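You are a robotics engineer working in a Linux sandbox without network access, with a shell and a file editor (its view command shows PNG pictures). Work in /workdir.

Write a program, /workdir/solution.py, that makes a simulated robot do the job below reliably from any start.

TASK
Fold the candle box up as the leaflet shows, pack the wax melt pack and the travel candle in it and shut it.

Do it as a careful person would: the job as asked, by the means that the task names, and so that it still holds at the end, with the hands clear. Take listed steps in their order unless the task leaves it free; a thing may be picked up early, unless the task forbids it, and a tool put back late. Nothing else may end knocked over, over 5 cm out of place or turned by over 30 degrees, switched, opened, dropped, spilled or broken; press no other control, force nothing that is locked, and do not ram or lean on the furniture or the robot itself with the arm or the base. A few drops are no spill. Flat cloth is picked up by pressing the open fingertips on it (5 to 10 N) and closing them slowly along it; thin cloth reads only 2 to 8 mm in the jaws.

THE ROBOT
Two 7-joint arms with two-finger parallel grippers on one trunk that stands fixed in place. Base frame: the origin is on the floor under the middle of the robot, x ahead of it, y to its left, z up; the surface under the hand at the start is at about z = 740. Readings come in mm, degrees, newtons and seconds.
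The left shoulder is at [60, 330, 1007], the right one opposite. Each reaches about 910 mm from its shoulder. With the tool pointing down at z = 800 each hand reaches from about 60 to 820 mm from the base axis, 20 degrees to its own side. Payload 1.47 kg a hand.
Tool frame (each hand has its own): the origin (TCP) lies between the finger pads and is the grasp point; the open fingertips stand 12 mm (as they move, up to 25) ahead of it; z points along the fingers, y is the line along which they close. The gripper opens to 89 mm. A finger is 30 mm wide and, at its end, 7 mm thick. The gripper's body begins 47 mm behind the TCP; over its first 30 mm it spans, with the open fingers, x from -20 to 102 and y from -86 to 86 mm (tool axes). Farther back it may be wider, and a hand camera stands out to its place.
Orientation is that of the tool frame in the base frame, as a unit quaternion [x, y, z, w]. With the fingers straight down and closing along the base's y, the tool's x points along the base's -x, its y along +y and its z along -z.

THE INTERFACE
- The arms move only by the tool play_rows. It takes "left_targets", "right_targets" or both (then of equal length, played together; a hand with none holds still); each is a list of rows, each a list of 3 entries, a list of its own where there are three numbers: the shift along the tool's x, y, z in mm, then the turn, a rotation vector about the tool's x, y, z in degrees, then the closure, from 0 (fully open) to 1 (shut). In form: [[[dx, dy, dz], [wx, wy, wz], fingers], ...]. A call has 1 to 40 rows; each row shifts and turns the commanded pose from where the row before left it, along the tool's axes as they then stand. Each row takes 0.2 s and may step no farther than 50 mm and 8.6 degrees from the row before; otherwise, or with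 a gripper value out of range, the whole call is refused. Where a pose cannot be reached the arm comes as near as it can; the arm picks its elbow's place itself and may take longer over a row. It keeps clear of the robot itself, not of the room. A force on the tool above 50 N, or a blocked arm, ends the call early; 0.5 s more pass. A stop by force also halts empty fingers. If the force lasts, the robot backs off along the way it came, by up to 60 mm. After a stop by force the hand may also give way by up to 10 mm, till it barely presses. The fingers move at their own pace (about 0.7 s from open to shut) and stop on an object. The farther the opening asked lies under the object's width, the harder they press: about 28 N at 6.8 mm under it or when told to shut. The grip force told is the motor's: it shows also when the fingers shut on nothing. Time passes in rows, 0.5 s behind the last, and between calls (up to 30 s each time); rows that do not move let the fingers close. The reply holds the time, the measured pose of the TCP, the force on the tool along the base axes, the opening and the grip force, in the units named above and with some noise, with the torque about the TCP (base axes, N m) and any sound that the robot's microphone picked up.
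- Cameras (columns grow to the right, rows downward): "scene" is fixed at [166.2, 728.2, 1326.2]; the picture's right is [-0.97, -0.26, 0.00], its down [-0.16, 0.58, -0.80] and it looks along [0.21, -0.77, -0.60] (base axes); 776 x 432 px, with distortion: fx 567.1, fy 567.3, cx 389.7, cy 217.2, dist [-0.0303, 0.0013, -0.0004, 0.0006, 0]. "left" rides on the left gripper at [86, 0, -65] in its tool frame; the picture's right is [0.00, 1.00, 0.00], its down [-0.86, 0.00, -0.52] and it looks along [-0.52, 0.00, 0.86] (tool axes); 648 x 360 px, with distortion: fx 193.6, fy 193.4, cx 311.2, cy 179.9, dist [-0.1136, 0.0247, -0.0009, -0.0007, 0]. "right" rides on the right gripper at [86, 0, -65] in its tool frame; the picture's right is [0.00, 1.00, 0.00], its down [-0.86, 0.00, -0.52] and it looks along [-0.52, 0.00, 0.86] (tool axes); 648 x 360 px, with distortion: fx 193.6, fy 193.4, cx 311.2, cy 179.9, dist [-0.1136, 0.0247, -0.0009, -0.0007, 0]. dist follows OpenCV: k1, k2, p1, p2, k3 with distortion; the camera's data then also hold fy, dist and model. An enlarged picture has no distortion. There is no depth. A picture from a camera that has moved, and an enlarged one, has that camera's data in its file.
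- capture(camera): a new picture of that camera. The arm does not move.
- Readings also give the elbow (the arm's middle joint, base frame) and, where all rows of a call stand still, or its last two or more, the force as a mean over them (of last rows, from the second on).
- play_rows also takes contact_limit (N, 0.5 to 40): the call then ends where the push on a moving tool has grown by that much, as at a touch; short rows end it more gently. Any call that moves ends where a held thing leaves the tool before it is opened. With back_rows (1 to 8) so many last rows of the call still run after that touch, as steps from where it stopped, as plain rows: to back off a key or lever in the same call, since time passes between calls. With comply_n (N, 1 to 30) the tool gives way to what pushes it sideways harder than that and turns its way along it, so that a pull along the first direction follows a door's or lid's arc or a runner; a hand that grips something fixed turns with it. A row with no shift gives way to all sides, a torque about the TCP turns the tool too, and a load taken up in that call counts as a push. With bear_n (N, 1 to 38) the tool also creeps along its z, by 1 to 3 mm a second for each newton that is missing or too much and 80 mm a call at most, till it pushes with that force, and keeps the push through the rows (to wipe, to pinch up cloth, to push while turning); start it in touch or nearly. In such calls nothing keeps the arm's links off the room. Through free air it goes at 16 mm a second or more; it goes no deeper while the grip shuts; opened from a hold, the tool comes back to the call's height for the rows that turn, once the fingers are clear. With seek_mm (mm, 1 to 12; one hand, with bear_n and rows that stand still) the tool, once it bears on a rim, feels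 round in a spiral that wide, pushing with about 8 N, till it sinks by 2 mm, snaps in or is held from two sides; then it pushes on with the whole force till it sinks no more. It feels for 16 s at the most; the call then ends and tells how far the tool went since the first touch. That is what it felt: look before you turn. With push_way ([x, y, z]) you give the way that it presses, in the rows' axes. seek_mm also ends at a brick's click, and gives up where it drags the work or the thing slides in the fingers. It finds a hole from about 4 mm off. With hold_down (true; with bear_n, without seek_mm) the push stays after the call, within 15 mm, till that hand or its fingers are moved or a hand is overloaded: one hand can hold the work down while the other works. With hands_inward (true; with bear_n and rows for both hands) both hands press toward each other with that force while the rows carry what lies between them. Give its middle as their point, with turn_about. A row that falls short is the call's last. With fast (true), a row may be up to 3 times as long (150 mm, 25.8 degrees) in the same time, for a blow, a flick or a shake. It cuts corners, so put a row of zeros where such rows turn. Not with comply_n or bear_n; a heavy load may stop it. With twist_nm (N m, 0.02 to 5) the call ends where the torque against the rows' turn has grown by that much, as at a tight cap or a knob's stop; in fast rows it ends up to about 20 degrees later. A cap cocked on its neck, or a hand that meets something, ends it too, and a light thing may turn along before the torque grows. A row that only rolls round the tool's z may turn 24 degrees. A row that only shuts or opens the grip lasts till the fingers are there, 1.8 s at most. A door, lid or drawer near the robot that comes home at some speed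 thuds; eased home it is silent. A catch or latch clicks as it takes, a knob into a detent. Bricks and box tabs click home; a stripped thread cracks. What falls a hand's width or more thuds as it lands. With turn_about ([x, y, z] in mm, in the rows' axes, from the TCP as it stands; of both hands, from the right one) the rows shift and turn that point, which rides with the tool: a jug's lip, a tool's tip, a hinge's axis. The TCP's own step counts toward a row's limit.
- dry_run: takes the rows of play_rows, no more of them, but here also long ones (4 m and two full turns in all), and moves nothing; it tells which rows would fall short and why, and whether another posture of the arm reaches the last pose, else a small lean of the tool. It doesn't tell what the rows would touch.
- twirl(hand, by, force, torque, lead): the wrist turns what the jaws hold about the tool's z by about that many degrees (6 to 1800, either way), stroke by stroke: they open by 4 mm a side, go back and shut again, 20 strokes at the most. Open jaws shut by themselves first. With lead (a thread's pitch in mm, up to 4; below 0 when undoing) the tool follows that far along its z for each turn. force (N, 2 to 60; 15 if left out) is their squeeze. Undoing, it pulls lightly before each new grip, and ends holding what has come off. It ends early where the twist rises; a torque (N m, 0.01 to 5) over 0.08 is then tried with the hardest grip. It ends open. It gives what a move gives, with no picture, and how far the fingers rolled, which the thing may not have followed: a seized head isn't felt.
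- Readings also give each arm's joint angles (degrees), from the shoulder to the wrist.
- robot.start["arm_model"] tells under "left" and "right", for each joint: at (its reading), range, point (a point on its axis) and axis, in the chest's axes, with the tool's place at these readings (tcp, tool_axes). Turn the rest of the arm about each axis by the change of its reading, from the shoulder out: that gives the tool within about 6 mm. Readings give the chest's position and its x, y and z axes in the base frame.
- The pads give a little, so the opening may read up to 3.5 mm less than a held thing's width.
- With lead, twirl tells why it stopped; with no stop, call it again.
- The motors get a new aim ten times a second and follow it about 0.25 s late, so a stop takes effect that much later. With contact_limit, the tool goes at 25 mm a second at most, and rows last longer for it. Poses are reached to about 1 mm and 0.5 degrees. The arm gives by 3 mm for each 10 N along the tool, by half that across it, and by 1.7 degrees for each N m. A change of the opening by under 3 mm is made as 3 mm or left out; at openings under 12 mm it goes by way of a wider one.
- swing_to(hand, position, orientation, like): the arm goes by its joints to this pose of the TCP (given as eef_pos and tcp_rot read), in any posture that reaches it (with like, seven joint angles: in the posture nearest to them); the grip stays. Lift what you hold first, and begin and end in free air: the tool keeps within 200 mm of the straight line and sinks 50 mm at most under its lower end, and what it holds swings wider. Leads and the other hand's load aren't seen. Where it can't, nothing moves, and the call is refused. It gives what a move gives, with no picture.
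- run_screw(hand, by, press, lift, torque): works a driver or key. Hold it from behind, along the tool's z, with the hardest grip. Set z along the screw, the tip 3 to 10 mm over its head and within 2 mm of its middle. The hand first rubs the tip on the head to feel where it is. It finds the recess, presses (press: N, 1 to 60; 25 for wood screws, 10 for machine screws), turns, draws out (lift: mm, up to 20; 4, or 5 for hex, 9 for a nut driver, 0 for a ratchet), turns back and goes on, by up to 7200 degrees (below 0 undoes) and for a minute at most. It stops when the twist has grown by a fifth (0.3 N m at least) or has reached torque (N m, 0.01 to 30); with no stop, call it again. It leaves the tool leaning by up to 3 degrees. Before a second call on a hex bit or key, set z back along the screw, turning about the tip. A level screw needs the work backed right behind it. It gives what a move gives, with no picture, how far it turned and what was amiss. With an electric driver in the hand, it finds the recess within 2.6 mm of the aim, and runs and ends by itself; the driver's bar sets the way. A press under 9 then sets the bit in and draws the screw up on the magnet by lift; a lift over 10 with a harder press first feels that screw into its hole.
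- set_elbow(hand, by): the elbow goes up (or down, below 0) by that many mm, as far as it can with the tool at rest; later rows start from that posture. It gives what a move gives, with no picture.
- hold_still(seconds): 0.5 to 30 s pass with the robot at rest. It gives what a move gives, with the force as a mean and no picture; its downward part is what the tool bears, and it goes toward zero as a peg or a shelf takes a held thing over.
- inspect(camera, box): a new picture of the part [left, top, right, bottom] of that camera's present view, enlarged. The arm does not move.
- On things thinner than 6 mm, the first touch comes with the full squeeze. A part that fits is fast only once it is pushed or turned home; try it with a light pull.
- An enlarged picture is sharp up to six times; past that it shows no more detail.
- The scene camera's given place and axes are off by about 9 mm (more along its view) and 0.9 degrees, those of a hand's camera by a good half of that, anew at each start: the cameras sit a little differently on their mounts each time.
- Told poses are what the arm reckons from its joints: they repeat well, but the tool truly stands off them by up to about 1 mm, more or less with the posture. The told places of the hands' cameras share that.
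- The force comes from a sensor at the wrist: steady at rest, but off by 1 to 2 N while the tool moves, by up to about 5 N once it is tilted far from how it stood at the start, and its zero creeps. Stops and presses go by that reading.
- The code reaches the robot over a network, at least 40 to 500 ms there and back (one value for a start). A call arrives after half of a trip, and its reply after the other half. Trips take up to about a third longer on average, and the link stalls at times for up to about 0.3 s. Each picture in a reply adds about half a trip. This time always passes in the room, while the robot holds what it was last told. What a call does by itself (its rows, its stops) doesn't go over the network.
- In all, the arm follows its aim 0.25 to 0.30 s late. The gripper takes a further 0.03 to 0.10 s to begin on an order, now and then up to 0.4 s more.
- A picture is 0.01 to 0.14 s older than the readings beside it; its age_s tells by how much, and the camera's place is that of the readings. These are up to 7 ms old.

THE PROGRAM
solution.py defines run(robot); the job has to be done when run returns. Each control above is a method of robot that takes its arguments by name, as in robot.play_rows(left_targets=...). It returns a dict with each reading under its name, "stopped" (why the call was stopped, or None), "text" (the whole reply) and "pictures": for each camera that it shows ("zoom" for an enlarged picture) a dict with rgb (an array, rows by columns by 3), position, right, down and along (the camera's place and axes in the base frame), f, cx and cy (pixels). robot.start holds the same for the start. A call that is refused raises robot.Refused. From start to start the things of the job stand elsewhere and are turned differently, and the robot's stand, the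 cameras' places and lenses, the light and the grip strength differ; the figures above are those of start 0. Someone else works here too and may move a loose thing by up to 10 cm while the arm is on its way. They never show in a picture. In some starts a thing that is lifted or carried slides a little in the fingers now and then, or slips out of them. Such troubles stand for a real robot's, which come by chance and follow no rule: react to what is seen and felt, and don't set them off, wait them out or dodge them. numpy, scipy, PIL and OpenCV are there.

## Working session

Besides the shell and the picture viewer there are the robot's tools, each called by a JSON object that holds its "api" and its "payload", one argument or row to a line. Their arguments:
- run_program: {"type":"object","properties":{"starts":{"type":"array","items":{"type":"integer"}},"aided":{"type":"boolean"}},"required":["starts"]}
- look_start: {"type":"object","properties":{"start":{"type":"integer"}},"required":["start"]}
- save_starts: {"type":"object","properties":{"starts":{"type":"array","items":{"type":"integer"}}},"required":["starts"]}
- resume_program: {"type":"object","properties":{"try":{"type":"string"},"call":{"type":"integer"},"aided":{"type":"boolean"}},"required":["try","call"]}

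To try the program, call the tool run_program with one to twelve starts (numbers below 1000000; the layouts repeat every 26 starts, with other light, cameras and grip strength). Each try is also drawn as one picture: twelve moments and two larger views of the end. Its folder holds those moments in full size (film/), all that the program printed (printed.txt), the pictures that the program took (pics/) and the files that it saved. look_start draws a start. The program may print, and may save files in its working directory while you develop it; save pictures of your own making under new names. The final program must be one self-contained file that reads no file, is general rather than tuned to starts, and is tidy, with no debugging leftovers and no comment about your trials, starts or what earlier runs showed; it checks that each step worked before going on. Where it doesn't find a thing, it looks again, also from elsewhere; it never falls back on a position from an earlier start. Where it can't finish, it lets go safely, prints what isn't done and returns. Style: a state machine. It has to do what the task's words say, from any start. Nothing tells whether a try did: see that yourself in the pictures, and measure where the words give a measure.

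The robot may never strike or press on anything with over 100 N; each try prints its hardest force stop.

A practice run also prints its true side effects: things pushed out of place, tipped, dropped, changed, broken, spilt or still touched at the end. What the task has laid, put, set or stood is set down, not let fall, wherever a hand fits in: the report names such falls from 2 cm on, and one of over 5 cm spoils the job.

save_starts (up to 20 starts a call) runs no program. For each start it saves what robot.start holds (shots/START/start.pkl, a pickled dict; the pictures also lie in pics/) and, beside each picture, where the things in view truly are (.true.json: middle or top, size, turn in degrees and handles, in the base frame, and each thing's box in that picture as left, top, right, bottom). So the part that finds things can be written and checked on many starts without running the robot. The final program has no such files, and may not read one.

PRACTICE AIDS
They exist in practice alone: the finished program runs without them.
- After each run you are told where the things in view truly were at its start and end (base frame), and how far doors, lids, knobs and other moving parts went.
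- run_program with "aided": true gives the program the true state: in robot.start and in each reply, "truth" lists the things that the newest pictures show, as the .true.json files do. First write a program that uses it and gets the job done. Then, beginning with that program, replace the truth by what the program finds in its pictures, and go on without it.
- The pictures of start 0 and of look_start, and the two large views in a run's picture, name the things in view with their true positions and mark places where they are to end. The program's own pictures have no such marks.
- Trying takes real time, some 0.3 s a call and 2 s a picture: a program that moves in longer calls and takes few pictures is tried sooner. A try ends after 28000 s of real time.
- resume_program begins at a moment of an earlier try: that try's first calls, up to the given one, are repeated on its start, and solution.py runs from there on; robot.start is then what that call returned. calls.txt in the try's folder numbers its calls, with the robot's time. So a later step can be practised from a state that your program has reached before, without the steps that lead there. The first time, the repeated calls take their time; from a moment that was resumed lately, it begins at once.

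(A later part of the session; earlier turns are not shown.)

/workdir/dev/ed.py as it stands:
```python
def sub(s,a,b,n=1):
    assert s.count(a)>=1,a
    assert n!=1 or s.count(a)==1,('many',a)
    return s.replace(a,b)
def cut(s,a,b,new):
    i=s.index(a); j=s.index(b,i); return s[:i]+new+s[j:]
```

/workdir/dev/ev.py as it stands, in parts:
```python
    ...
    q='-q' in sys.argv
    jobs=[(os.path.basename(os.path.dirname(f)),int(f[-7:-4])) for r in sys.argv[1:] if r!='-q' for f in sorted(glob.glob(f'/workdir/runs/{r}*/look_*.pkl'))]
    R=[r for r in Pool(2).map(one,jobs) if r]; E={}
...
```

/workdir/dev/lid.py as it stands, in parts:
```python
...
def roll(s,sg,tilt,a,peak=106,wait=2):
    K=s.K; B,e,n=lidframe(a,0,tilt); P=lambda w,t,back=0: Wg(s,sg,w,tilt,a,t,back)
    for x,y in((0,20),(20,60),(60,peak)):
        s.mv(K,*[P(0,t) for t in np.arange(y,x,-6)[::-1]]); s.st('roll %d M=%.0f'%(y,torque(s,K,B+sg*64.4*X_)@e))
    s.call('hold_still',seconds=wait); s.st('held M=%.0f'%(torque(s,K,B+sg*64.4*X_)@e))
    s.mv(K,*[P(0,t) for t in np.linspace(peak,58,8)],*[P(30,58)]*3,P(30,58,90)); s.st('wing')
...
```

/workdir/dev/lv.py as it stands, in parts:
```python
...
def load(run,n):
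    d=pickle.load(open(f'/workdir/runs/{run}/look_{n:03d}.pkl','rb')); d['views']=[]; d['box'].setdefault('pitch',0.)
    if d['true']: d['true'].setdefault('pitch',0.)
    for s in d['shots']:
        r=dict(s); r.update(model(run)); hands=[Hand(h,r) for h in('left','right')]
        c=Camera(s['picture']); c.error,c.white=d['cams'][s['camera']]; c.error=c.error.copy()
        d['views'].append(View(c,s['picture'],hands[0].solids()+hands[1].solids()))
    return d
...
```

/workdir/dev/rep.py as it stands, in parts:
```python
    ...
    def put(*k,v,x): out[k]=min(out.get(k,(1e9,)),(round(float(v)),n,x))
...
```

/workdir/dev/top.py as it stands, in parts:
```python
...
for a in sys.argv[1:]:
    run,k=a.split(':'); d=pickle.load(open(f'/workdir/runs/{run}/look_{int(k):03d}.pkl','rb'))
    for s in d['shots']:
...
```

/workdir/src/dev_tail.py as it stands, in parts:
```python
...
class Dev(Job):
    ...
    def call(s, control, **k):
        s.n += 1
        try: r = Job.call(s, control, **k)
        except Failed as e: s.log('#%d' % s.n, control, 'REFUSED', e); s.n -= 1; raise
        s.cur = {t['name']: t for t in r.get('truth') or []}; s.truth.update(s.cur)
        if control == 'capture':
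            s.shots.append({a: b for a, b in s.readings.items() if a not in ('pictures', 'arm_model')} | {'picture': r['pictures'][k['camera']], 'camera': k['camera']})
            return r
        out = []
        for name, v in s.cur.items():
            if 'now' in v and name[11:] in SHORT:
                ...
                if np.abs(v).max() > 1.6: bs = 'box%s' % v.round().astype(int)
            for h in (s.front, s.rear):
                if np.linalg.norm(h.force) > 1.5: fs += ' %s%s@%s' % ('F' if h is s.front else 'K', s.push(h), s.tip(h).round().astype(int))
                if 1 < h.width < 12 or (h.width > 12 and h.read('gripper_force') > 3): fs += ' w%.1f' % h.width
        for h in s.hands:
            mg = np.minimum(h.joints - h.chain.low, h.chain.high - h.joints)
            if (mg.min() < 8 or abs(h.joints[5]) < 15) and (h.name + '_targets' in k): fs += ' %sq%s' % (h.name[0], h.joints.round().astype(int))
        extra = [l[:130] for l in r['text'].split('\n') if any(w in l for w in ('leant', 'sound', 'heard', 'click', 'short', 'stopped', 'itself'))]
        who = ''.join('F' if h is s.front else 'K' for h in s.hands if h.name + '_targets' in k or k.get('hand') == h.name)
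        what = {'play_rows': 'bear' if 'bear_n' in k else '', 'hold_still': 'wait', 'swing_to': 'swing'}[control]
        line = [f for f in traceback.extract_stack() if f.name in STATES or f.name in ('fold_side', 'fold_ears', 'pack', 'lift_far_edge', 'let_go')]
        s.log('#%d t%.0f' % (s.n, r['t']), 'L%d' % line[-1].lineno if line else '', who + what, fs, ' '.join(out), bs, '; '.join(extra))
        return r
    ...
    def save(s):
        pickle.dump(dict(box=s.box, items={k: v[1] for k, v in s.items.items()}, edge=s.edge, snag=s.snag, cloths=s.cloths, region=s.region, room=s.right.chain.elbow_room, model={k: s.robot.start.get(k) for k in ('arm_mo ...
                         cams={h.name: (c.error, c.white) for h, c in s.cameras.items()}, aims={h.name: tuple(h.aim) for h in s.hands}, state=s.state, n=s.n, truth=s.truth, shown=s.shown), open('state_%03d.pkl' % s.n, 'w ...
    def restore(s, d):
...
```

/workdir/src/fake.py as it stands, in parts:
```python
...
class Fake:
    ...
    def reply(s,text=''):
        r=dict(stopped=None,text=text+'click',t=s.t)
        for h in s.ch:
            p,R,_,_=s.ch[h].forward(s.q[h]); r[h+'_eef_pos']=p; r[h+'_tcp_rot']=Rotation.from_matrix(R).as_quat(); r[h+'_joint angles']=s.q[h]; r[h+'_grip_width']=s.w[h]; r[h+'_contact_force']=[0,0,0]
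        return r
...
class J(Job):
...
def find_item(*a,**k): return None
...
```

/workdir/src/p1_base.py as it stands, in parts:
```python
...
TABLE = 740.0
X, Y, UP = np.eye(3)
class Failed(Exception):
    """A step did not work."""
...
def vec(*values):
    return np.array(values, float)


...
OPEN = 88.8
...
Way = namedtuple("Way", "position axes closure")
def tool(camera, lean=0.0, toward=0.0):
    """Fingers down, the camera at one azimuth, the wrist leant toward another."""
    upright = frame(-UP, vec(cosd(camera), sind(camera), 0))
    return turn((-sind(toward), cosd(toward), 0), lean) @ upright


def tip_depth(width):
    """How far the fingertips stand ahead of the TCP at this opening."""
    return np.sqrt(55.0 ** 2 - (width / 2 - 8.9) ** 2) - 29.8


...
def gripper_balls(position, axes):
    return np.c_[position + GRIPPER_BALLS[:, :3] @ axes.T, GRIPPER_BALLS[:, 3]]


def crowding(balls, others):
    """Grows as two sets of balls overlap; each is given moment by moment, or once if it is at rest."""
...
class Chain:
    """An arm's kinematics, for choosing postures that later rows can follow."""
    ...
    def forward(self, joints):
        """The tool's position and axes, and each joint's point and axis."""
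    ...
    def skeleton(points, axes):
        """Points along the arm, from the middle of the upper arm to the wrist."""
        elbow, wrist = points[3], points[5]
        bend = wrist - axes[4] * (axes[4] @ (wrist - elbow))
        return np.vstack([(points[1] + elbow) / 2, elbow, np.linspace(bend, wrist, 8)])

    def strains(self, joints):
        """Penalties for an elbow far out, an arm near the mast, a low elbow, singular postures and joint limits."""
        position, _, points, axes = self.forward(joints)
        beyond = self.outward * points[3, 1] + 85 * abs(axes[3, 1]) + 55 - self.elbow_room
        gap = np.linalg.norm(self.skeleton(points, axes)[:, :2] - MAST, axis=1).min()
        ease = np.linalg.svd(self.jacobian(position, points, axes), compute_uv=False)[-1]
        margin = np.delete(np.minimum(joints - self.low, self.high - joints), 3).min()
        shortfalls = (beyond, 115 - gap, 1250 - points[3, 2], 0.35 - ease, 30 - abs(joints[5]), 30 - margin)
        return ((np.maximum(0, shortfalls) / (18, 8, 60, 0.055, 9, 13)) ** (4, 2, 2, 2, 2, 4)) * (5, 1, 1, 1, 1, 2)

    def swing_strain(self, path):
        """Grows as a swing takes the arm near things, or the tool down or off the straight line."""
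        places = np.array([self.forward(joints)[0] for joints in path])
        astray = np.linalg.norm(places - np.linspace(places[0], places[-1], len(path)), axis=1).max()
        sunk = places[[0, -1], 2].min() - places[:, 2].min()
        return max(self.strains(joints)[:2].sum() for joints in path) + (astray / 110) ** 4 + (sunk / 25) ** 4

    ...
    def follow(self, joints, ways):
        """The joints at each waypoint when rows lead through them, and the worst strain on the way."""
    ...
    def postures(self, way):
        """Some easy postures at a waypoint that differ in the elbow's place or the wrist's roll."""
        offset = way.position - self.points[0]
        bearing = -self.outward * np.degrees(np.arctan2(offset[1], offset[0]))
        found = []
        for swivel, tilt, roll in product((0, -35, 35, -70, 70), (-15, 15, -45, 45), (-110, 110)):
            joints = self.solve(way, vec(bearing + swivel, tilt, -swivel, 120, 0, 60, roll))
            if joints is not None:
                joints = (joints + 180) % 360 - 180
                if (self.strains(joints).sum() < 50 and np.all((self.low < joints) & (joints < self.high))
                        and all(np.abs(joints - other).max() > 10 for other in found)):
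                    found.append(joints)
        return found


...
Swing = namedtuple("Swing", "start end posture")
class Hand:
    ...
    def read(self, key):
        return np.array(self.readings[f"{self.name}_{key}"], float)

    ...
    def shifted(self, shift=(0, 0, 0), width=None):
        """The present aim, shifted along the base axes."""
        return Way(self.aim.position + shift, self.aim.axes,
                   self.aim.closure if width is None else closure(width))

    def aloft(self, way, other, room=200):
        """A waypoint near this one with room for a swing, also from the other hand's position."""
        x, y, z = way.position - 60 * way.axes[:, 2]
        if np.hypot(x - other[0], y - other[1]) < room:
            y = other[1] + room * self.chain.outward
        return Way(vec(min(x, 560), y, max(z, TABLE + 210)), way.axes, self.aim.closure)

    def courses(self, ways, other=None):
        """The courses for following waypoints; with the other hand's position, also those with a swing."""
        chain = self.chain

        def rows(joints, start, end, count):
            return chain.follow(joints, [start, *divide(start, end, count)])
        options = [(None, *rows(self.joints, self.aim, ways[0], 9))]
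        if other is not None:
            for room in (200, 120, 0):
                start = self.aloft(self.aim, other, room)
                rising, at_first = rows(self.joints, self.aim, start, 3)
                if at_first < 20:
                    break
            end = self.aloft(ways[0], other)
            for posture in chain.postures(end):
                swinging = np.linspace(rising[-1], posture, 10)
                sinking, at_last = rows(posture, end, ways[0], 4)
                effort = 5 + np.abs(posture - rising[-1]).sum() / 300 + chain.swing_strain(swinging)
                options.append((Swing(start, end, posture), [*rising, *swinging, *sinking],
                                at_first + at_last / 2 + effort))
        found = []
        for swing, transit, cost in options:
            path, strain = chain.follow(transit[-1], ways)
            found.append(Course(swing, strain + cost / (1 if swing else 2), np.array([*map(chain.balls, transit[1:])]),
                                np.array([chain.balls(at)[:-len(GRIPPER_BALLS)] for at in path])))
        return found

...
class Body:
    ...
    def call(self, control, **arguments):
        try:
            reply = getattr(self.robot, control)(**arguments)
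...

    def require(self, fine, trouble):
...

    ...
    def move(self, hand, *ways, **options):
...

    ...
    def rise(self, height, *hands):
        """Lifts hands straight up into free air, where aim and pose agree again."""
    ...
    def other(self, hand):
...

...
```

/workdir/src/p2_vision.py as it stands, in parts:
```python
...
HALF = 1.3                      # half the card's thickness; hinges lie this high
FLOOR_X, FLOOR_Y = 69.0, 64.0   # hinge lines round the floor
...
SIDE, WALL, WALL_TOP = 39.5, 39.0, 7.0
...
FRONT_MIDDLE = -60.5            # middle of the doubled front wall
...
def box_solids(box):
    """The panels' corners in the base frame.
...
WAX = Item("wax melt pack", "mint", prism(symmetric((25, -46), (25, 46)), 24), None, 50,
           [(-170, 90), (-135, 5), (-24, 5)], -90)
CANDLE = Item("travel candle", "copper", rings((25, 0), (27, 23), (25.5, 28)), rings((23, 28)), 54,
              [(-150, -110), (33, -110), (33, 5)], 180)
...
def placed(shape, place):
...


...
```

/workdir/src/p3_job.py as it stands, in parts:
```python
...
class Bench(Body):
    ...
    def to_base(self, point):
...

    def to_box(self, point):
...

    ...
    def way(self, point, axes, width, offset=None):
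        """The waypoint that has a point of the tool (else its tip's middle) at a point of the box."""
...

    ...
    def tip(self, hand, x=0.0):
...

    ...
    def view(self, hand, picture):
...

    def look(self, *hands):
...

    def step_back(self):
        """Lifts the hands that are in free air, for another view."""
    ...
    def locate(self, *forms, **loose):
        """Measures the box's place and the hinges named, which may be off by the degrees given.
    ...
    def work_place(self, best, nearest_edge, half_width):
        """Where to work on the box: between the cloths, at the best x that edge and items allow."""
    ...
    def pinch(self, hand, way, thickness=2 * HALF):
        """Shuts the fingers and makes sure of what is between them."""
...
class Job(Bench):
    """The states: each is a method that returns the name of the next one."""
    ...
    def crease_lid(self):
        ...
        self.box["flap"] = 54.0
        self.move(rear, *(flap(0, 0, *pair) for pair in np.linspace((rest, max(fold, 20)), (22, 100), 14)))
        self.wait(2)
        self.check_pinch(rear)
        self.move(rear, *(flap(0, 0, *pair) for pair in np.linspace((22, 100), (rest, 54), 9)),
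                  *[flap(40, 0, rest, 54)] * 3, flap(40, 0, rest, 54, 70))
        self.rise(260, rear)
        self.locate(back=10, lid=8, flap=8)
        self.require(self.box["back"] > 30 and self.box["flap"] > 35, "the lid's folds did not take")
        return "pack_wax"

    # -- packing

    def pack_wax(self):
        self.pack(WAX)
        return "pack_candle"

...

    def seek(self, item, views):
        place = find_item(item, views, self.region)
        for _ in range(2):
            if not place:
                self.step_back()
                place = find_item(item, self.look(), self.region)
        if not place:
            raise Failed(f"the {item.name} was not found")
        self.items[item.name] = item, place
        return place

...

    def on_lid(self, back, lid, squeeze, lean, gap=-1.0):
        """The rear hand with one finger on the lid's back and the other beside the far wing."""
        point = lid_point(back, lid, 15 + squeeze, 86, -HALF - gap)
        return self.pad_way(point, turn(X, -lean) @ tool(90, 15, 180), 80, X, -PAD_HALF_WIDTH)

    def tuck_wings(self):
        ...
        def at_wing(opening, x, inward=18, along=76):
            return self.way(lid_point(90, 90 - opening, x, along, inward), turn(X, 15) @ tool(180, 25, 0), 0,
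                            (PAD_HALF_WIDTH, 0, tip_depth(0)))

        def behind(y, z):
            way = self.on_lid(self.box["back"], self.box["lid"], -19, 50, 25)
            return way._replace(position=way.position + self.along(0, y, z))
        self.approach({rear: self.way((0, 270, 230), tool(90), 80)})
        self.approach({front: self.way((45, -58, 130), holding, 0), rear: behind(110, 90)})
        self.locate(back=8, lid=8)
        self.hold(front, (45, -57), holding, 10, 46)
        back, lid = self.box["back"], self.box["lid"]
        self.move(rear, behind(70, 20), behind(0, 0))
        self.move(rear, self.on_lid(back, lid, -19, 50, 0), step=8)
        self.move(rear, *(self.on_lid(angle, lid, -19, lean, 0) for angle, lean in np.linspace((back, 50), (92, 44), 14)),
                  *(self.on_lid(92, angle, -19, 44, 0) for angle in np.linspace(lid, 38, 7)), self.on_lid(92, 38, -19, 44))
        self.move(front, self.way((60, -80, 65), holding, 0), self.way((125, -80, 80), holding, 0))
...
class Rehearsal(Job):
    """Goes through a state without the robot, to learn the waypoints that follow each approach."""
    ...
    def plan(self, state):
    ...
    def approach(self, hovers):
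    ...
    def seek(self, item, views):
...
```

```bash
cd /workdir; ls runs/062_start39 | head -60 | tr '\n' ' '; grep -n -E '^ *(170|171|176|177)\b' runs/062_start39/calls.txt | cut -c1-600; cat src/fake.py; cat dev/rep.py
```

```text
calls.txt film film.png log.txt look_001.pkl look_002.pkl look_003.pkl look_004.pkl look_005.pkl look_006.pkl look_007.pkl look_008.pkl look_009.pkl look_010.pkl look_011.pkl look_012.pkl look_013.pkl look_014.pkl look_015.pkl look_016.pkl look_017.pkl look_018.pkl look_019.pkl look_020.pkl look_021.pkl look_022.pkl pics printed.txt solution.py state_000.pkl state_008.pkl state_029.pkl state_046.pkl state_068.pkl state_085.pkl state_107.pkl state_127.pkl state_162.pkl state_169.pkl state_175.pkl 170:170 333.5 s play_rows
171:171 334.8 s swing_to
176:176 340.6 s play_rows
177:177 341.7 s swing_to
"kinematic-only robot: checks reach, strain and code paths for the layouts"
import sys,pickle,json,glob,os
os.makedirs('/tmp/fake',exist_ok=True); os.chdir('/tmp/fake')
exec(open('/workdir/src/p1_base.py').read()+open('/workdir/src/p2_vision.py').read()+open('/workdir/src/p3_job.py').read())
import traceback
OFF=len((open('/workdir/src/p1_base.py').read()+open('/workdir/src/p2_vision.py').read()).split('\n'))-1
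np.set_printoptions(precision=0,suppress=True,linewidth=200)
tp=pickle.load(open('/workdir/dev/trueposes.pkl','rb'))
EDGE=[200,250,250,300,300,250,300,200,300,250,200,250,200,250,300,300,350,350,250,200,300,300,300,250,350,250]
class Fake:
    class Refused(Exception): pass
    def __init__(s,n):
        s.start=pickle.load(open(f'/workdir/shots/{n}/start.pkl','rb')); s.ch={h:Chain(s.start,h) for h in('left','right')}
        s.q={h:np.array(s.start[h+'_joint angles']) for h in s.ch}; s.w={h:88.8 for h in s.ch}; s.t=0; s.cmd={h:s.ch[h].forward(s.q[h])[:2] for h in s.ch}; s.rec=[]; s.bad=[]
    def reply(s,text=''):
        r=dict(stopped=None,text=text+'click',t=s.t)
        for h in s.ch:
            p,R,_,_=s.ch[h].forward(s.q[h]); r[h+'_eef_pos']=p; r[h+'_tcp_rot']=Rotation.from_matrix(R).as_quat(); r[h+'_joint angles']=s.q[h]; r[h+'_grip_width']=s.w[h]; r[h+'_contact_force']=[0,0,0]
        return r
    def where(s):
        st=traceback.extract_stack(); f=[f for f in st if f.name in ST][-1]; g=[f for f in st if f.name in ST or f.name in ('fold_side','fold_ears','pack','lift_far_edge')][-1]; return f.name,g.lineno-OFF
    def play_rows(s,**k):
        w=s.where(); n=max(len(k.get(h+'_targets',[])) for h in s.ch); assert n<=40
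        for i in range(n):
            for h in s.ch:
                if h+'_targets' not in k: continue
                d,r,g=k[h+'_targets'][i]
                assert np.linalg.norm(d)<=50 and (np.linalg.norm(r)<=8.6 or np.linalg.norm(r[:2])<.02 and np.linalg.norm(d)<.02),(d,r)
                p,R=s.cmd[h]; s.cmd[h]=(p+R@d,R@Rotation.from_rotvec(r,degrees=True).as_matrix()); s.w[h]=88.8*(1-g)
                q=s.ch[h].solve(Way(*s.cmd[h],0),s.q[h])
                if q is None: s.bad.append((*w,h))
                else: s.q[h]=q
            s.rec.append((*w,s.q['left'].copy(),s.q['right'].copy(),s.w['left'],s.w['right']))
        s.t+=.2*n+.8; return s.reply()
    def hold_still(s,seconds): s.t+=seconds+.3; return s.reply()
    def swing_to(s,hand,position,orientation,like):
        w=s.where(); q0=s.q[hand]
        for t in np.linspace(0,1,12)[1:]:
            s.q[hand]=q0+t*(np.array(like)-q0); s.rec.append((w[0],-w[1],s.q['left'].copy(),s.q['right'].copy(),s.w['left'],s.w['right']))
        s.q[hand]=np.array(like); s.cmd[hand]=(np.array(position),Rotation.from_quat(orientation).as_matrix()); s.t+=7; s.sw.append([f for f in traceback.extract_stack() if f.name in ST][-1].name+hand[0].upper()); return s.reply()
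ST=[k for k,f in vars(Job).items() if callable(f) and f.__code__.co_argcount==1 and k!='look_for_snag']
import time
class J(Job):
    TRIES=2
    def __getattribute__(s,k): return (lambda:'done') if k==os.environ.get('STOP') else object.__getattribute__(s,k)
    def locate(s,*f,**k):
        if f:
            s.nc=getattr(s,'nc',0)+1; s.box.update([WALL_LOCKED,FLAP_OUTSIDE,WINGS_IN,{**FLAP_IN,'lid':85},{**FLAP_IN,'lid':92}][s.nc-1])
        return []
    def check_packed(s,*a): pass
    def look_for_snag(s): s.snag=None
    def look(s,*h): return []
    def require(s,*a): pass
    def push(s,h): return vec(0,0,-50)
    def feel(s,hand,way_at,depth,*a): s.move(hand,way_at(depth)); return depth
    def seek(s,item,v): return s.items[item.name][1]
    def survey(s):
        c,yaw=tp[s.n]; s.box.update(x=c[0],y=c[1],yaw=yaw); m=s.box['mirror']=1 if cosd(yaw)<0 else -1
        for sw in(175,270): s.spread_hands(c[0],c[1],sw)
        s.front,s.rear=s.hands[::m]; T={}
        for f in glob.glob(f'/workdir/shots/{s.n}/pics/*.true.json'):
            j=json.load(open(f))
            for t in (j if isinstance(j,list) else j.get('things',j.get('truth',[]))): T[t['name']]=t
        ry={0:86,17:86,22:86,11:36,20:36,9:T['wax melt pack']['centre'][1]+160}.get(s.n) or T['yellow t-shirt']['centre'][1]-350; mid=ry-24
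        s.right.chain.elbow_room=s.robot.ch['right'].elbow_room=510-mid; s.edge=EDGE[s.n]; s.middle=mid; s.cloths=(mid-262,mid+262)
        for it in(WAX,CANDLE): t=T[it.name]; s.items[it.name]=it,dict(x=t['centre'][0],y=t['centre'][1],z=740,yaw=t['yaw'])
        SN={2:(-35,211),25:(-69,211),4:(37,229),15:(55,-145),5:(-45,-145),3:(0,-140)}
        if s.n in SN: s.snag=s.to_base((*SN[s.n],0))
        elif s.n in(1,12,23): s.snag=vec(s.edge+136,mid+286,740)
        f=os.environ.get('FROM')
        if f:
            s.box.update(s.work_place(400,90,112),near=77,far=77); s.robot.rec.clear()
            if f.startswith(('pack','tuck')): s.box.update(s.work_place(440,130,95),back=46,flap=54); s.nc=1
            if f=='crease_lid': s.nc=1
        return f or 'crease_near_side'
    def take_course(s,hand,way,courses):
        if os.environ.get('V'): print(s.robot.where() if 0 else [f.lineno-OFF for f in traceback.extract_stack() if f.name in ST or f.name in('fold_side','fold_ears','pack')][-1],hand.name,way.position,*['\n    %.0f %s'%(c.cost,c.swing and c.swing.posture) for c in courses[:int(os.environ['V'])]])
        Job.take_course(s,hand,way,courses)
def find_item(*a,**k): return None
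Hand.width=property(lambda s: float(s.read('grip_width'))+(4 if 45<s.read('grip_width')<51 else 0))
for n in map(int,sys.argv[1:]):
    r=Fake(n); r.sw=[]; j=J(r); j.n=n; j.run()
    pickle.dump(dict(rec=r.rec,bad=r.bad,sw=r.sw,t=r.t,middle=j.middle,mirror=j.box['mirror']),open(f'/tmp/fake/rec{n}.pkl','wb'))
"report on fake records: worst cases per state"
import sys,pickle,glob; sys.path.insert(0,'/workdir/dev')
exec(open('/workdir/src/p1_base.py').read())
from clear import *
from multiprocessing import Pool
np.set_printoptions(precision=0,suppress=True,linewidth=200)
def one(n):
    d=pickle.load(open(f'/tmp/fake/rec{n}.pkl','rb')); st=pickle.load(open(f'/workdir/shots/{n}/start.pkl','rb')); ch=[Chain(st,h) for h in('left','right')]; out={}
    def put(*k,v,x): out[k]=min(out.get(k,(1e9,)),(round(float(v)),n,x))
    last=[None,None]; S=[None,None]
    for i,(state,line,ql,qr,wl,wr) in enumerate(d['rec']):
        if i%2 and i+1<len(d['rec']) and d['rec'][i+1][1]==line: continue
        for k,(q,w) in enumerate(((ql,wl),(qr,wr))):
            if last[k] is not None and np.array_equal(last[k],q): continue
            last[k]=q; S[k]=spheres(ch[k],q,w); m=np.minimum(q-ch[k].low,ch[k].high-q)
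            if line>0: put(state,'lim',v=m.min(),x=f'{"LR"[k]}{m.argmin()+1}:{line}'); put(state,'j6',v=abs(q[5]),x=f'{"LR"[k]}:{line}')
            put(state,'mast',v=np.linalg.norm(ch[k].balls(q)[:10,:2]-MAST,axis=1).min(),x=f'{"LR"[k]}:{line}')
            if k: _,_,P,A=ch[1].forward(q); put(state,'wall',v=551-d['middle']-(-P[3,1]+85*abs(A[3,1])+55),x=f':{line}')
        g=gap(*S); put(state,'gap' if line>0 else 'swinggap',v=g[0],x=f'{g[1]}-{g[2]}:{line}')
    return out,d
if __name__=='__main__':
    ns=[int(a) for a in sys.argv[1:]] or range(26); R=Pool(2).map(one,ns); T={}
    for out,d in R:
        for k,v in out.items(): T.setdefault(k,[]).append(v)
    LIM=dict(mast=88,lim=14,j6=12,wall=22,gap=15,swinggap=5)
    for k,v in T.items():
        v=sorted(v); b=[x for x in v if x[0]<LIM[k[1]]]
        if b: print(k[0],k[1],len(b),' '.join('%d#%d(%s)'%x for x in b[:6]))
    for n,(o,d) in zip(ns,R):
        if d['bad']: print('UNREACHABLE',n,sorted(set(d['bad'])))
    print('t',np.mean([d['t'] for o,d in R]),'swings',np.mean([len(d['sw']) for o,d in R]))
```

```bash
cd /workdir; cat > dev/replay.py <<'EOF'
"replay.py RUN_startS STATE_N [V]: plans a state offline from the joints of the last look before it"
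import sys,os,glob,pickle
run,sn=sys.argv[1],int(sys.argv[2]); V=int(sys.argv[3]) if len(sys.argv)>3 else 4; sys.argv=sys.argv[:1]
exec(open('/workdir/src/fake.py').read())
D='/workdir/runs/'+run; d=pickle.load(open(f'{D}/state_{sn:03d}.pkl','rb'))
looks=[pickle.load(open(f,'rb')) for f in sorted(glob.glob(D+'/look_*.pkl'))]; L=[l for l in looks if l['call']<=sn][-1]; rd=L['shots'][-1]
r=Fake(0); r.sw=[]; r.start={**rd,**d['model']}; r.ch={h:Chain(r.start,h) for h in('left','right')}
for h in r.ch:
    r.q[h]=np.array(d['joints'][h] if 'joints' in d else rd[h+'_joint angles'])
    if 'joints' not in d:
        p,R,_,_=r.ch[h].forward(r.q[h]); r.q[h]=r.ch[h].follow(r.q[h],[Way(p,R,0),Way(*d['aims'][h])])[0][-1]
    r.cmd[h]=r.ch[h].forward(r.q[h])[:2]
r.start.update(r.reply())
j=J(r); j.box,j.edge,j.cloths,j.region,j.right.chain.elbow_room=d['box'],d['edge'],d['cloths'],d['region'],d['room']; j.front,j.rear=j.hands[::j.box['mirror']]
j.items={i.name:(i,d['items'][i.name]) for i in(WAX,CANDLE) if i.name in d['items']}; j.snag=d.get('snag')
print('look call',L['call'],'room',d['room'],r.q)
sw=r.swing_to
def swing_to(hand,position,orientation,like):
    ch=r.ch[hand]; print('SWING',hand,r.q[hand],'->',np.array(like))
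    for t in np.linspace(0,1,9):
        q=r.q[hand]+t*(np.array(like)-r.q[hand]); p,_,P,A=ch.forward(q); print('    ',q,'tcp',p,'elbow',P[3],'bend',ch.skeleton(P,A)[2],'wrist',P[5],'measure %.0f'%(-P[3,1]+85*abs(A[3,1])+55))
    return sw(hand,position,orientation,like)
r.swing_to=swing_to; os.environ['V']=str(V)
Rehearsal(j).plan(d['state']); getattr(j,d['state'])()
EOF
python dev/replay.py 062_start39 169 | head -40; python dev/replay.py 062_start42 248 | head -40
```

```text
Traceback (most recent call last):
  File "/workdir/dev/replay.py", line 5, in <module>
    D='/workdir/runs/'+run; d=pickle.load(open(f'{D}/state_{sn:03d}.pkl','rb'))
      ~~~~~~~~~~~~~~~~^~~~
TypeError: can only concatenate str (not "function") to str
Traceback (most recent call last):
  File "/workdir/dev/replay.py", line 5, in <module>
    D='/workdir/runs/'+run; d=pickle.load(open(f'{D}/state_{sn:03d}.pkl','rb'))
      ~~~~~~~~~~~~~~~~^~~~
TypeError: can only concatenate str (not "function") to str
```

```bash
cd /workdir; sed -i "s/^run,sn=/RUN,sn=/; s#'/workdir/runs/'+run#'/workdir/runs/'+RUN#" dev/replay.py; python dev/replay.py 062_start39 169 | head -24; python dev/replay.py 062_start42 248 | head -40
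```

```text
look call 169 room 454.0 {'left': array([  9., -22.,  21., 152.,  11.,  49.,  24.]), 'right': array([ 64.,  -9., -23., 134.,  -4.,  54., 132.])}
554 right [ 374. -197. 1001.] 
    69 [ -9. -30.  25. 127.  12.  81.  99.] 
    75 [-27. -36.  37. 126.  21.  85.  90.] 
    145 [ 157.   34. -146.  126.   19.   84.   92.] 
    189 [ 16. -27.   6. 127.   3.  80. 108.]
SWING right [ 64. -13. -22. 128.  -5.  65. 133.] -> [ -9. -30.  25. 127.  12.  81.  99.]
     [ 64. -13. -22. 128.  -5.  65. 133.] tcp [372. -66. 982.] elbow [  69. -357. 1303.] bend [  97. -339. 1373.] wrist [ 318. -121. 1228.] measure 474
     [ 55. -15. -16. 127.  -3.  67. 128.] tcp [377. -85. 997.] elbow [  55. -362. 1303.] bend [  81. -348. 1374.] wrist [ 321. -141. 1243.] measure 483
     [ 45. -18. -10. 127.  -1.  69. 124.] tcp [ 380. -104. 1012.] elbow [  39. -364. 1302.] bend [  63. -352. 1375.] wrist [ 321. -159. 1257.] measure 488
     [ 36. -20.  -4. 127.   1.  71. 120.] tcp [ 382. -122. 1026.] elbow [  23. -363. 1300.] bend [  44. -352. 1374.] wrist [ 318. -175. 1271.] measure 489
     [ 27. -22.   1. 127.   4.  73. 116.] tcp [ 382. -139. 1038.] elbow [   6. -356. 1298.] bend [  24. -346. 1373.] wrist [ 314. -189. 1283.] measure 486
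     [ 18. -24.   7. 127.   6.  75. 111.] tcp [ 381. -156. 1048.] elbow [ -10. -346. 1296.] bend [   5. -335. 1371.] wrist [ 309. -199. 1293.] measure 478
     [  9. -26.  13. 127.   8.  77. 107.] tcp [ 379. -170. 1056.] elbow [ -23. -332. 1293.] bend [ -12. -319. 1368.] wrist [ 304. -206. 1300.] measure 466
     [  0. -28.  19. 127.  10.  79. 103.] tcp [ 376. -184. 1060.] elbow [ -34. -313. 1289.] bend [ -25. -298. 1364.] wrist [ 301. -210. 1306.] measure 449
     [ -9. -30.  25. 127.  12.  81.  99.] tcp [ 374. -197. 1061.] elbow [ -42. -292. 1284.] bend [ -34. -274. 1359.] wrist [ 299. -211. 1308.] measure 428
555 left [342. 123. 891.] 
    7 None
564 right [ 490. -132.  994.] 
    9 None
573 right [ 319.  -40. 1014.] 
    112 [-14. -38.  39. 125.  32.  84. -74.] 
    147 [-40. -55.  48. 123.  48.  99. -89.] 
    1941 [  4. -32.  28. 126.  23.  78. -66.] 
look call 247 room 502.0 {'left': array([ 36.,   8.,   5., 112.,  -1.,  60.,  41.]), 'right': array([-21., -12.,  28., 127.,   6.,  63., -85.])}
707 right [ 477. -260.  986.] 
    0 None
708 right [ 524. -281.  898.] 
    41 [ -4.  27. -19.  94.  44. 100.  52.] 
    41 [  5.  29. -30.  93.  48. 103.  50.] 
    42 [ 18.  34. -48.  92.  55. 110.  45.] 
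    43 [ 26.  43. -64.  91.  63. 118.  41.]
SWING right [-42. -16.  45. 115.  12.  77.  89.] -> [ -4.  27. -19.  94.  44. 100.  52.]
     [-42. -16.  45. 115.  12.  77.  89.] tcp [ 477. -260. 1046.] elbow [  50. -270. 1298.] bend [  68. -255. 1372.] wrist [ 401. -259. 1292.] measure 409
     [-37. -11.  37. 113.  16.  80.  85.] tcp [ 482. -266. 1047.] elbow [  68. -295. 1303.] bend [  86. -287. 1377.] wrist [ 419. -299. 1295.] measure 435
     [-33.  -6.  29. 110.  20.  82.  80.] tcp [ 489. -272. 1044.] elbow [  88. -317. 1303.] bend [ 108. -315. 1378.] wrist [ 438. -338. 1289.] measure 457
     [-28.  -0.  21. 107.  24.  85.  75.] tcp [ 497. -280. 1036.] elbow [ 111. -335. 1300.] bend [ 134. -338. 1374.] wrist [ 459. -374. 1274.] measure 475
     [-23.   5.  13. 105.  28.  88.  71.] tcp [ 505. -289. 1024.] elbow [ 136. -349. 1294.] bend [ 161. -355. 1367.] wrist [ 480. -406. 1253.] measure 488
     [-18.  10.   5. 102.  32.  91.  66.] tcp [ 514. -298. 1009.] elbow [ 161. -358. 1286.] bend [ 189. -366. 1357.] wrist [ 499. -434. 1228.] measure 496
     [-13.  16.  -3.  99.  36.  94.  61.] tcp [ 523. -307.  990.] elbow [ 186. -363. 1275.] bend [ 218. -371. 1345.] wrist [ 516. -457. 1200.] measure 499
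     [ -9.  21. -11.  96.  40.  97.  57.] tcp [ 531. -316.  970.] elbow [ 211. -363. 1261.] bend [ 246. -369. 1330.] wrist [ 532. -476. 1173.] measure 498
     [ -4.  27. -19.  94.  44. 100.  52.] tcp [ 539. -325.  950.] elbow [ 234. -358. 1247.] bend [ 273. -362. 1314.] wrist [ 545. -489. 1149.] measure 492
708 left [433.  82. 890.] 
    35 [-39. -19.  50. 137.  58.  63. -21.] 
    38 [ 33. -13. -16. 139.  41.  50.  -9.] 
    39 [103. -70. -75. 139. -47.  54.  56.] 
    42 [-17. -14.  31. 138.  51.  57. -17.]
SWING left [ 35.   5.   5. 105.  -1.  70.  41.] -> [-39. -19.  50. 137.  58.  63. -21.]
     [ 35.   5.   5. 105.  -1.  70.  41.] tcp [ 444.    5. 1000.] elbow [ 122.  280. 1294.] bend [ 143.  263. 1367.] wrist [ 387.   54. 1247.] measure -161
     [ 26.   2.  11. 109.   7.  69.  33.] tcp [ 436.   19. 1000.] elbow [ 113.  293. 1298.] bend [ 136.  277. 1370.] wrist [ 390.   85. 1245.] measure -170
     [ 17.  -1.  16. 113.  14.  68.  25.] tcp [ 428.   31. 1000.] elbow [ 100.  303. 1301.] bend [ 125.  286. 1372.] wrist [ 390.  113. 1242.] measure -176
     [  8.  -4.  22. 117.  21.  67.  17.] tcp [422.  42. 999.] elbow [  86.  307. 1303.] bend [ 112.  290. 1374.] wrist [ 387.  138. 1237.] measure -178
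     [ -2.  -7.  28. 121.  29.  66.  10.] tcp [419.  53. 997.] elbow [  72.  306. 1303.] bend [ 100.  288. 1374.] wrist [ 383.  161. 1229.] measure -175
     [-11. -10.  33. 125.  36.  66.   2.] tcp [419.  65. 991.] elbow [  58.  300. 1303.] bend [  88.  281. 1372.] wrist [ 377.  181. 1218.] measure -167
     [-20. -13.  39. 129.  43.  65.  -6.] tcp [421.  79. 982.] elbow [  47.  290. 1302.] bend [  80.  269. 1369.] wrist [ 372.  200. 1204.] measure -155
     [-30. -16.  45. 133.  50.  64. -13.] tcp [426.  95. 968.] elbow [  39.  275. 1299.] bend [  75.  253. 1364.] wrist [ 367.  217. 1188.] measure -140
     [-39. -19.  50. 137.  58.  63. -21.] tcp [433. 116. 950.] elbow [  35.  258. 1295.] bend [  76.  235. 1356.] wrist [ 362.  236. 1168.] measure -122
```

```bash
cd /workdir
cat > /tmp/e.py <<'EOF'
exec(open('/workdir/dev/ed.py').read())
p='/workdir/src/p1_base.py'; s=open(p).read()
s=sub(s,'''        """Penalties for an elbow far out, an arm near the mast, a low elbow, singular postures and joint limits."""
        position, _, points, axes = self.forward(joints)
        beyond = self.outward * points[3, 1] + 85 * abs(axes[3, 1]) + 55 - self.elbow_room
''','''        """Penalties for an arm far out or near the mast, a low elbow, singular postures and joint limits."""
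        position, tool_axes, points, axes = self.forward(joints)
        elbow, wrist, flange = self.outward * vec(points[3], points[5], position - 280 * tool_axes[:, 2])[:, 1]
        beyond = max(elbow + 85 * abs(axes[3, 1]), wrist + 15, flange) + 55 - self.side_room
''')
s=s.replace('elbow_room','side_room')
s=sub(s,'''        x, y, z = way.position - 60 * way.axes[:, 2]
''','''        x, y, z = way.position + 60 * UP
''')
s=cut(s,'''            end = self.aloft(ways[0], other)
''','''        found = []
        for swing, transit, cost in options:''','''            for end in (self.aloft(ways[0], other), start._replace(axes=ways[0].axes)):
                for posture in chain.postures(end):
                    swinging = np.linspace(rising[-1], posture, 10)
                    sinking, at_last = rows(posture, end, ways[0], 4)
                    effort = 5 + np.abs(posture - rising[-1]).sum() / 300 + chain.swing_strain(swinging)
                    options.append((Swing(start, end, posture), [*rising, *swinging, *sinking],
                                    at_first + at_last / 2 + effort))
''')
open(p,'w').write(s)
for p in ('/workdir/src/p3_job.py','/workdir/src/dev_tail.py','/workdir/src/fake.py','/workdir/dev/replay.py'):
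    s=open(p).read(); open(p,'w').write(s.replace('elbow_room','side_room'))
p='/workdir/src/p3_job.py'; s=open(p).read()
s=sub(s,"rear: behind(110, 90)})","rear: behind(70, 90)})")
open(p,'w').write(s)
p='/workdir/dev/rep.py'; s=open(p).read()
s=sub(s,"_,_,P,A=ch[1].forward(q); put(state,'wall',v=551-d['middle']-(-P[3,1]+85*abs(A[3,1])+55)","pp,RR,P,A=ch[1].forward(q); put(state,'wall',v=551-d['middle']-(max(-P[3,1]+85*abs(A[3,1]),-P[5,1]+15,-(pp-280*RR[:,2])[1])+55)")
open(p,'w').write(s)
p='/workdir/src/dev_tail.py'; s=open(p).read()
s=sub(s,"aims={h.name","joints={h.name: h.joints for h in s.hands}, aims={h.name")
s=sub(s,"        try: r = Job.call(s, control, **k)","        q0 = s.readings.get(str(k.get('hand')) + '_joint angles')\n        try: r = Job.call(s, control, **k)")
s=sub(s,"        who = ''.join(","        if control == 'swing_to' and r['stopped']: extra.append('%s -> %s at %s' % (q0, vec(*k['like']), r[k['hand'] + '_joint angles']))\n        who = ''.join(")
open(p,'w').write(s)
EOF
cat dev/ed.py; python /tmp/e.py; sed -n '/def courses(/,/return found/p' src/p1_base.py; python dev/replay.py 062_start39 169 | grep -v '^     \[' | head -24; python dev/replay.py 062_start42 248 | grep -v '^     \[' | head -20
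```

```text
def sub(s,a,b,n=1):
    assert s.count(a)>=1,a
    assert n!=1 or s.count(a)==1,('many',a)
    return s.replace(a,b)
def cut(s,a,b,new):
    i=s.index(a); j=s.index(b,i); return s[:i]+new+s[j:]
    def courses(self, ways, other=None):
        """The courses for following waypoints; with the other hand's position, also those with a swing."""
        chain = self.chain

        def rows(joints, start, end, count):
            return chain.follow(joints, [start, *divide(start, end, count)])
        options = [(None, *rows(self.joints, self.aim, ways[0], 9))]
        if other is not None:
            for room in (200, 120, 0):
                start = self.aloft(self.aim, other, room)
                rising, at_first = rows(self.joints, self.aim, start, 3)
                if at_first < 20:
                    break
            for end in (self.aloft(ways[0], other), start._replace(axes=ways[0].axes)):
                for posture in chain.postures(end):
                    swinging = np.linspace(rising[-1], posture, 10)
                    sinking, at_last = rows(posture, end, ways[0], 4)
                    effort = 5 + np.abs(posture - rising[-1]).sum() / 300 + chain.swing_strain(swinging)
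                    options.append((Swing(start, end, posture), [*rising, *swinging, *sinking],
                                    at_first + at_last / 2 + effort))
        found = []
        for swing, transit, cost in options:
            path, strain = chain.follow(transit[-1], ways)
            found.append(Course(swing, strain + cost / (1 if swing else 2), np.array([*map(chain.balls, transit[1:])]),
                                np.array([chain.balls(at)[:-len(GRIPPER_BALLS)] for at in path])))
        return found
look call 169 room 454.0 {'left': array([  9., -22.,  21., 152.,  11.,  49.,  24.]), 'right': array([ 64.,  -9., -23., 134.,  -4.,  54., 132.])}
554 right [ 374. -197. 1001.] 
    11 [  4. -15.  33. 127.   9.  65. 121.] 
    12 [-14. -19.  49. 127.  16.  67. 115.] 
    14 [-26. -25.  59. 126.  23.  69. 109.] 
    69 [ -9. -30.  25. 127.  12.  81.  99.]
SWING right [ 64. -13. -22. 127.  -5.  65. 133.] -> [  4. -15.  33. 127.   9.  65. 121.]
555 left [342. 123. 891.] 
    7 None
564 right [ 490. -132.  994.] 
    15 [  2.   0.   2. 111.  46.  82. -12.] 
    15 [-13. -22.   6. 131.  44.  92. -19.] 
    16 [ 13.   0.  -9. 111.  46.  82. -12.] 
    19 [-96. -30.  82. 109.  68. 106. -25.]
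SWING right [ -0. -29.  18. 127.   9.  81. 102.] -> [  2.   0.   2. 111.  46.  82. -12.]
573 right [ 319.  -40. 1014.] 
    44 [-42. -17.  63. 107.  25.  78. -75.] 
    73 [-53. -24.  68. 107.  33.  82. -81.] 
    111 [-14. -38.  39. 125.  32.  84. -74.] 
    147 [-40. -55.  48. 123.  48.  99. -89.]
SWING right [ 16.  -7.  12. 108.  11.  74. -64.] -> [-42. -17.  63. 107.  25.  78. -75.]
look call 247 room 502.0 {'left': array([ 36.,   8.,   5., 112.,  -1.,  60.,  41.]), 'right': array([-21., -12.,  28., 127.,   6.,  63., -85.])}
707 right [ 477. -260.  986.] 
    0 None
708 right [ 524. -241.  898.] 
    36 [-10.  18.   0. 104.  43.  89.  60.] 
    36 [ -1.  18. -10. 104.  45.  91.  58.] 
    36 [  8.  19. -21. 104.  48.  93.  57.] 
    37 [ 19.  21. -34. 103.  51.  96.  54.]
SWING right [-42. -16.  45. 115.  12.  77.  89.] -> [-10.  18.   0. 104.  43.  89.  60.]
708 left [433.  82. 890.] 
    30 [-37. -17.  54. 136.  58.  59. -17.] 
    35 [-38. -13.  63. 125.  54.  57.  -3.] 
    36 [ 59.  -7. -28. 127.  37.  47.   8.] 
    36 [ 36. -11. -14. 138.  43.  47.  -7.]
SWING left [ 35.   5.   5. 105.  -1.  70.  41.] -> [-37. -17.  54. 136.  58.  59. -17.]
```

```bash
cd /workdir; cat > /tmp/e.py <<'EOF'
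exec(open('/workdir/dev/ed.py').read())
p='/workdir/src/p3_job.py'; s=open(p).read()
s=sub(s,'''        self.require(self.box["back"] > 30 and self.box["flap"] > 35, "the lid's folds did not take")
        return "pack_wax"
''','''        self.require(self.box["back"] > 30 and self.box["flap"] > 35, "the lid's folds did not take")
        return self.next_packing_step()
''')
s=cut(s,'''    def pack_wax(self):''','''    def seek(self, item, views):''','''    def next_packing_step(self):
        """Names what is due; the box is slid first where it stands in the hands' way."""
        place = self.free_place()
        if np.hypot(place["x"] - self.box["x"], place["y"] - self.box["y"]) > (10 if self.unpacked else 25):
            return "make_room"
        return self.unpacked[0].state if self.unpacked else "tuck_wings"

    def free_place(self):
        """The nearest place at which the box leaves room for taking the next item, or for being shut."""
        if not self.unpacked:
            return {**self.work_place(450, 130, 0), "x": max(self.box["x"], 450.0)}
        item, (right, left) = self.unpacked[0], self.cloths
        spot, camera = self.grasp_of(item)
        if np.abs(spot).max() < FLOOR_X + 20:
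            return self.box
        gripper = np.array([gripper_balls(*self.way((*spot, z), tool(camera), 80)[:2]) for z in (8, 35, 60)])
        card = np.vstack([np.linspace(solid, np.roll(solid, 1, axis=0), 4).reshape(-1, 3)
                          for solid in box_solids(self.box)])
        shifts = [vec(x, y, 0) for x, y in product((0, -20, -40), range(-80, 81, 20)) if x == y == 0 or (
            self.box["x"] + x > self.edge + 90 and right + 180 < self.box["y"] + y < left - 150)]
        x, y, _ = min(shifts, key=lambda shift: np.linalg.norm(shift) / 200 + crowding(
            gripper, np.c_[card + shift, np.full(len(card), 10)]))
        return {"x": self.box["x"] + x, "y": self.box["y"] + y}

    def make_room(self):
        """Slides the box by its front wall."""
        front = self.front

        def wall(width, height):
            return self.way((34, FRONT_MIDDLE, height), tool(180), width)
        self.approach({self.rear: self.aside(self.rear)})
        self.approach({front: wall(28, 125)})
        self.locate()
        self.move(front, *(wall(28, height) for height in (76, 52, 40, 28, 20)))
        self.pinch(front, front.aim, 9.4)
        self.box.update(self.free_place())
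        self.move(front, wall(0, 20), step=10)
        self.move(front, *[wall(28, 20)] * 3, wall(28, 110))
        return self.unpacked[0].state if self.unpacked else "tuck_wings"

    def aside(self, hand):
        """Where a hand waits, out of the other's way and with the box in view."""
        return hand.aim._replace(position=self.to_base((0, -220, 200) if hand is self.front else (0, 270, 230)))

    def pack_wax(self):
        return self.pack(WAX)

    def pack_candle(self):
        return self.pack(CANDLE)

    def grasp_of(self, item):
        """Where in the box frame an item was last seen, and where the camera of the hand that takes it points."""
        place = self.items.get(item.name, (item, {**self.box, "x": self.edge + 320}))[1]
        across = self.box["mirror"] * (place["yaw"] - self.box["yaw"]) + 90
        camera = item.camera + (across - item.camera + 90) % 180 - 90 if item is WAX else item.camera
        return self.to_box(vec(place["x"], place["y"], TABLE))[:2], camera

''')
s=cut(s,'''    def seek(self, item, views):
        place = find_item(item, views, self.region)''','''    def on_lid(self''','''    def seek(self, item, *hands):
        """Looks for an item, if need be again from higher up and with both cameras."""
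        for _ in range(3):
            place = find_item(item, self.look(*hands), self.region)
            if place:
                self.items[item.name] = item, place
                return
            self.step_back()
            hands = self.hands
        raise Failed(f"the {item.name} was not found")

    def pack(self, item):
        """Carries an item, low over the table and round the raised lid, to its slot."""
        if item.name not in self.items:
            self.seek(item)
        spot, camera = self.grasp_of(item)
        hand = self.rear if spot[1] > 0 else self.front
        firm, slack, low, carry = item.width - 4, item.width + 6, 8, 56
        wide = 80 if np.abs(spot).max() > FLOOR_X else item.width + 12
        slot = item.route[-1]

        def at(spot, height, camera, width):
            return self.way((*spot, height), tool(camera), width, (0, 0, tip_depth(item.width)))

        def check_hold(trouble):
            self.require(abs(hand.width - item.width) < 2.5, f"the {item.name} {trouble}")
        self.approach({self.other(hand): self.aside(self.other(hand))})
        self.approach({hand: at(spot, 185, camera, wide)})
        self.locate()
        self.seek(item, hand)
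        if self.next_packing_step() == "make_room" and self.may_make_room:
            return "make_room"
        for height in (90, 45):
            spot, camera = self.grasp_of(item)
            self.move(hand, at(spot, height, camera, wide))
            self.seek(item, hand)
        before, (spot, camera) = spot, self.grasp_of(item)
        self.require(np.linalg.norm(spot - before) < 12, f"the {item.name} has moved")
        self.move(hand, at(spot, 42, camera, wide))
        self.move(hand, at(spot, low, camera, wide), contact_limit=8, step=5)
        self.require(self.tip(hand)[2] < 20, f"a finger landed on the {item.name}")
        self.move(hand, *[at(spot, low, camera, firm)] * 4)
        self.move(hand, at(spot, carry, camera, firm), step=13)
        check_hold("is not in the fingers")
        self.locate()
        if wide == 80:
            self.move(hand, at((min(spot[0], -170), spot[1]), carry, camera, firm),
                      *(at(point, carry, item.camera, firm) for point in item.route[:-1]))
        self.move(hand, at(slot, carry, item.camera, firm))
        check_hold("slipped out")
        self.move(hand, at(slot, low - 2, item.camera, firm), contact_limit=3, step=4)
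        self.require(self.tip(hand)[2] < 22, f"the {item.name} did not reach the floor")
        self.move(hand, *[hand.shifted(width=slack)] * 3)
        self.move(hand, at(slot, 70, item.camera, slack), step=20)
        self.move(hand, at(slot, 120, item.camera, OPEN))
        self.check_packed(item, hand)
        self.rise(200, hand)
        self.unpacked.remove(item)
        return self.next_packing_step()

    def check_packed(self, item, hand):
        place = find_item(item, self.look(hand), self.region, TABLE + 2 * HALF)
        self.require(place, f"the {item.name} is not to be seen in the box")
        self.items[item.name] = item, place
        reach = np.abs([self.to_box(corner) for corner in placed(item.shape, place)]).max(axis=0)
        self.require(reach[0] < FLOOR_X and reach[1] < FLOOR_Y, f"the {item.name} is not in the box")

    # -- leaflet, step 8: shutting

''')
open(p,'w').write(s)
EOF
echo
```

```text
(no output)
```

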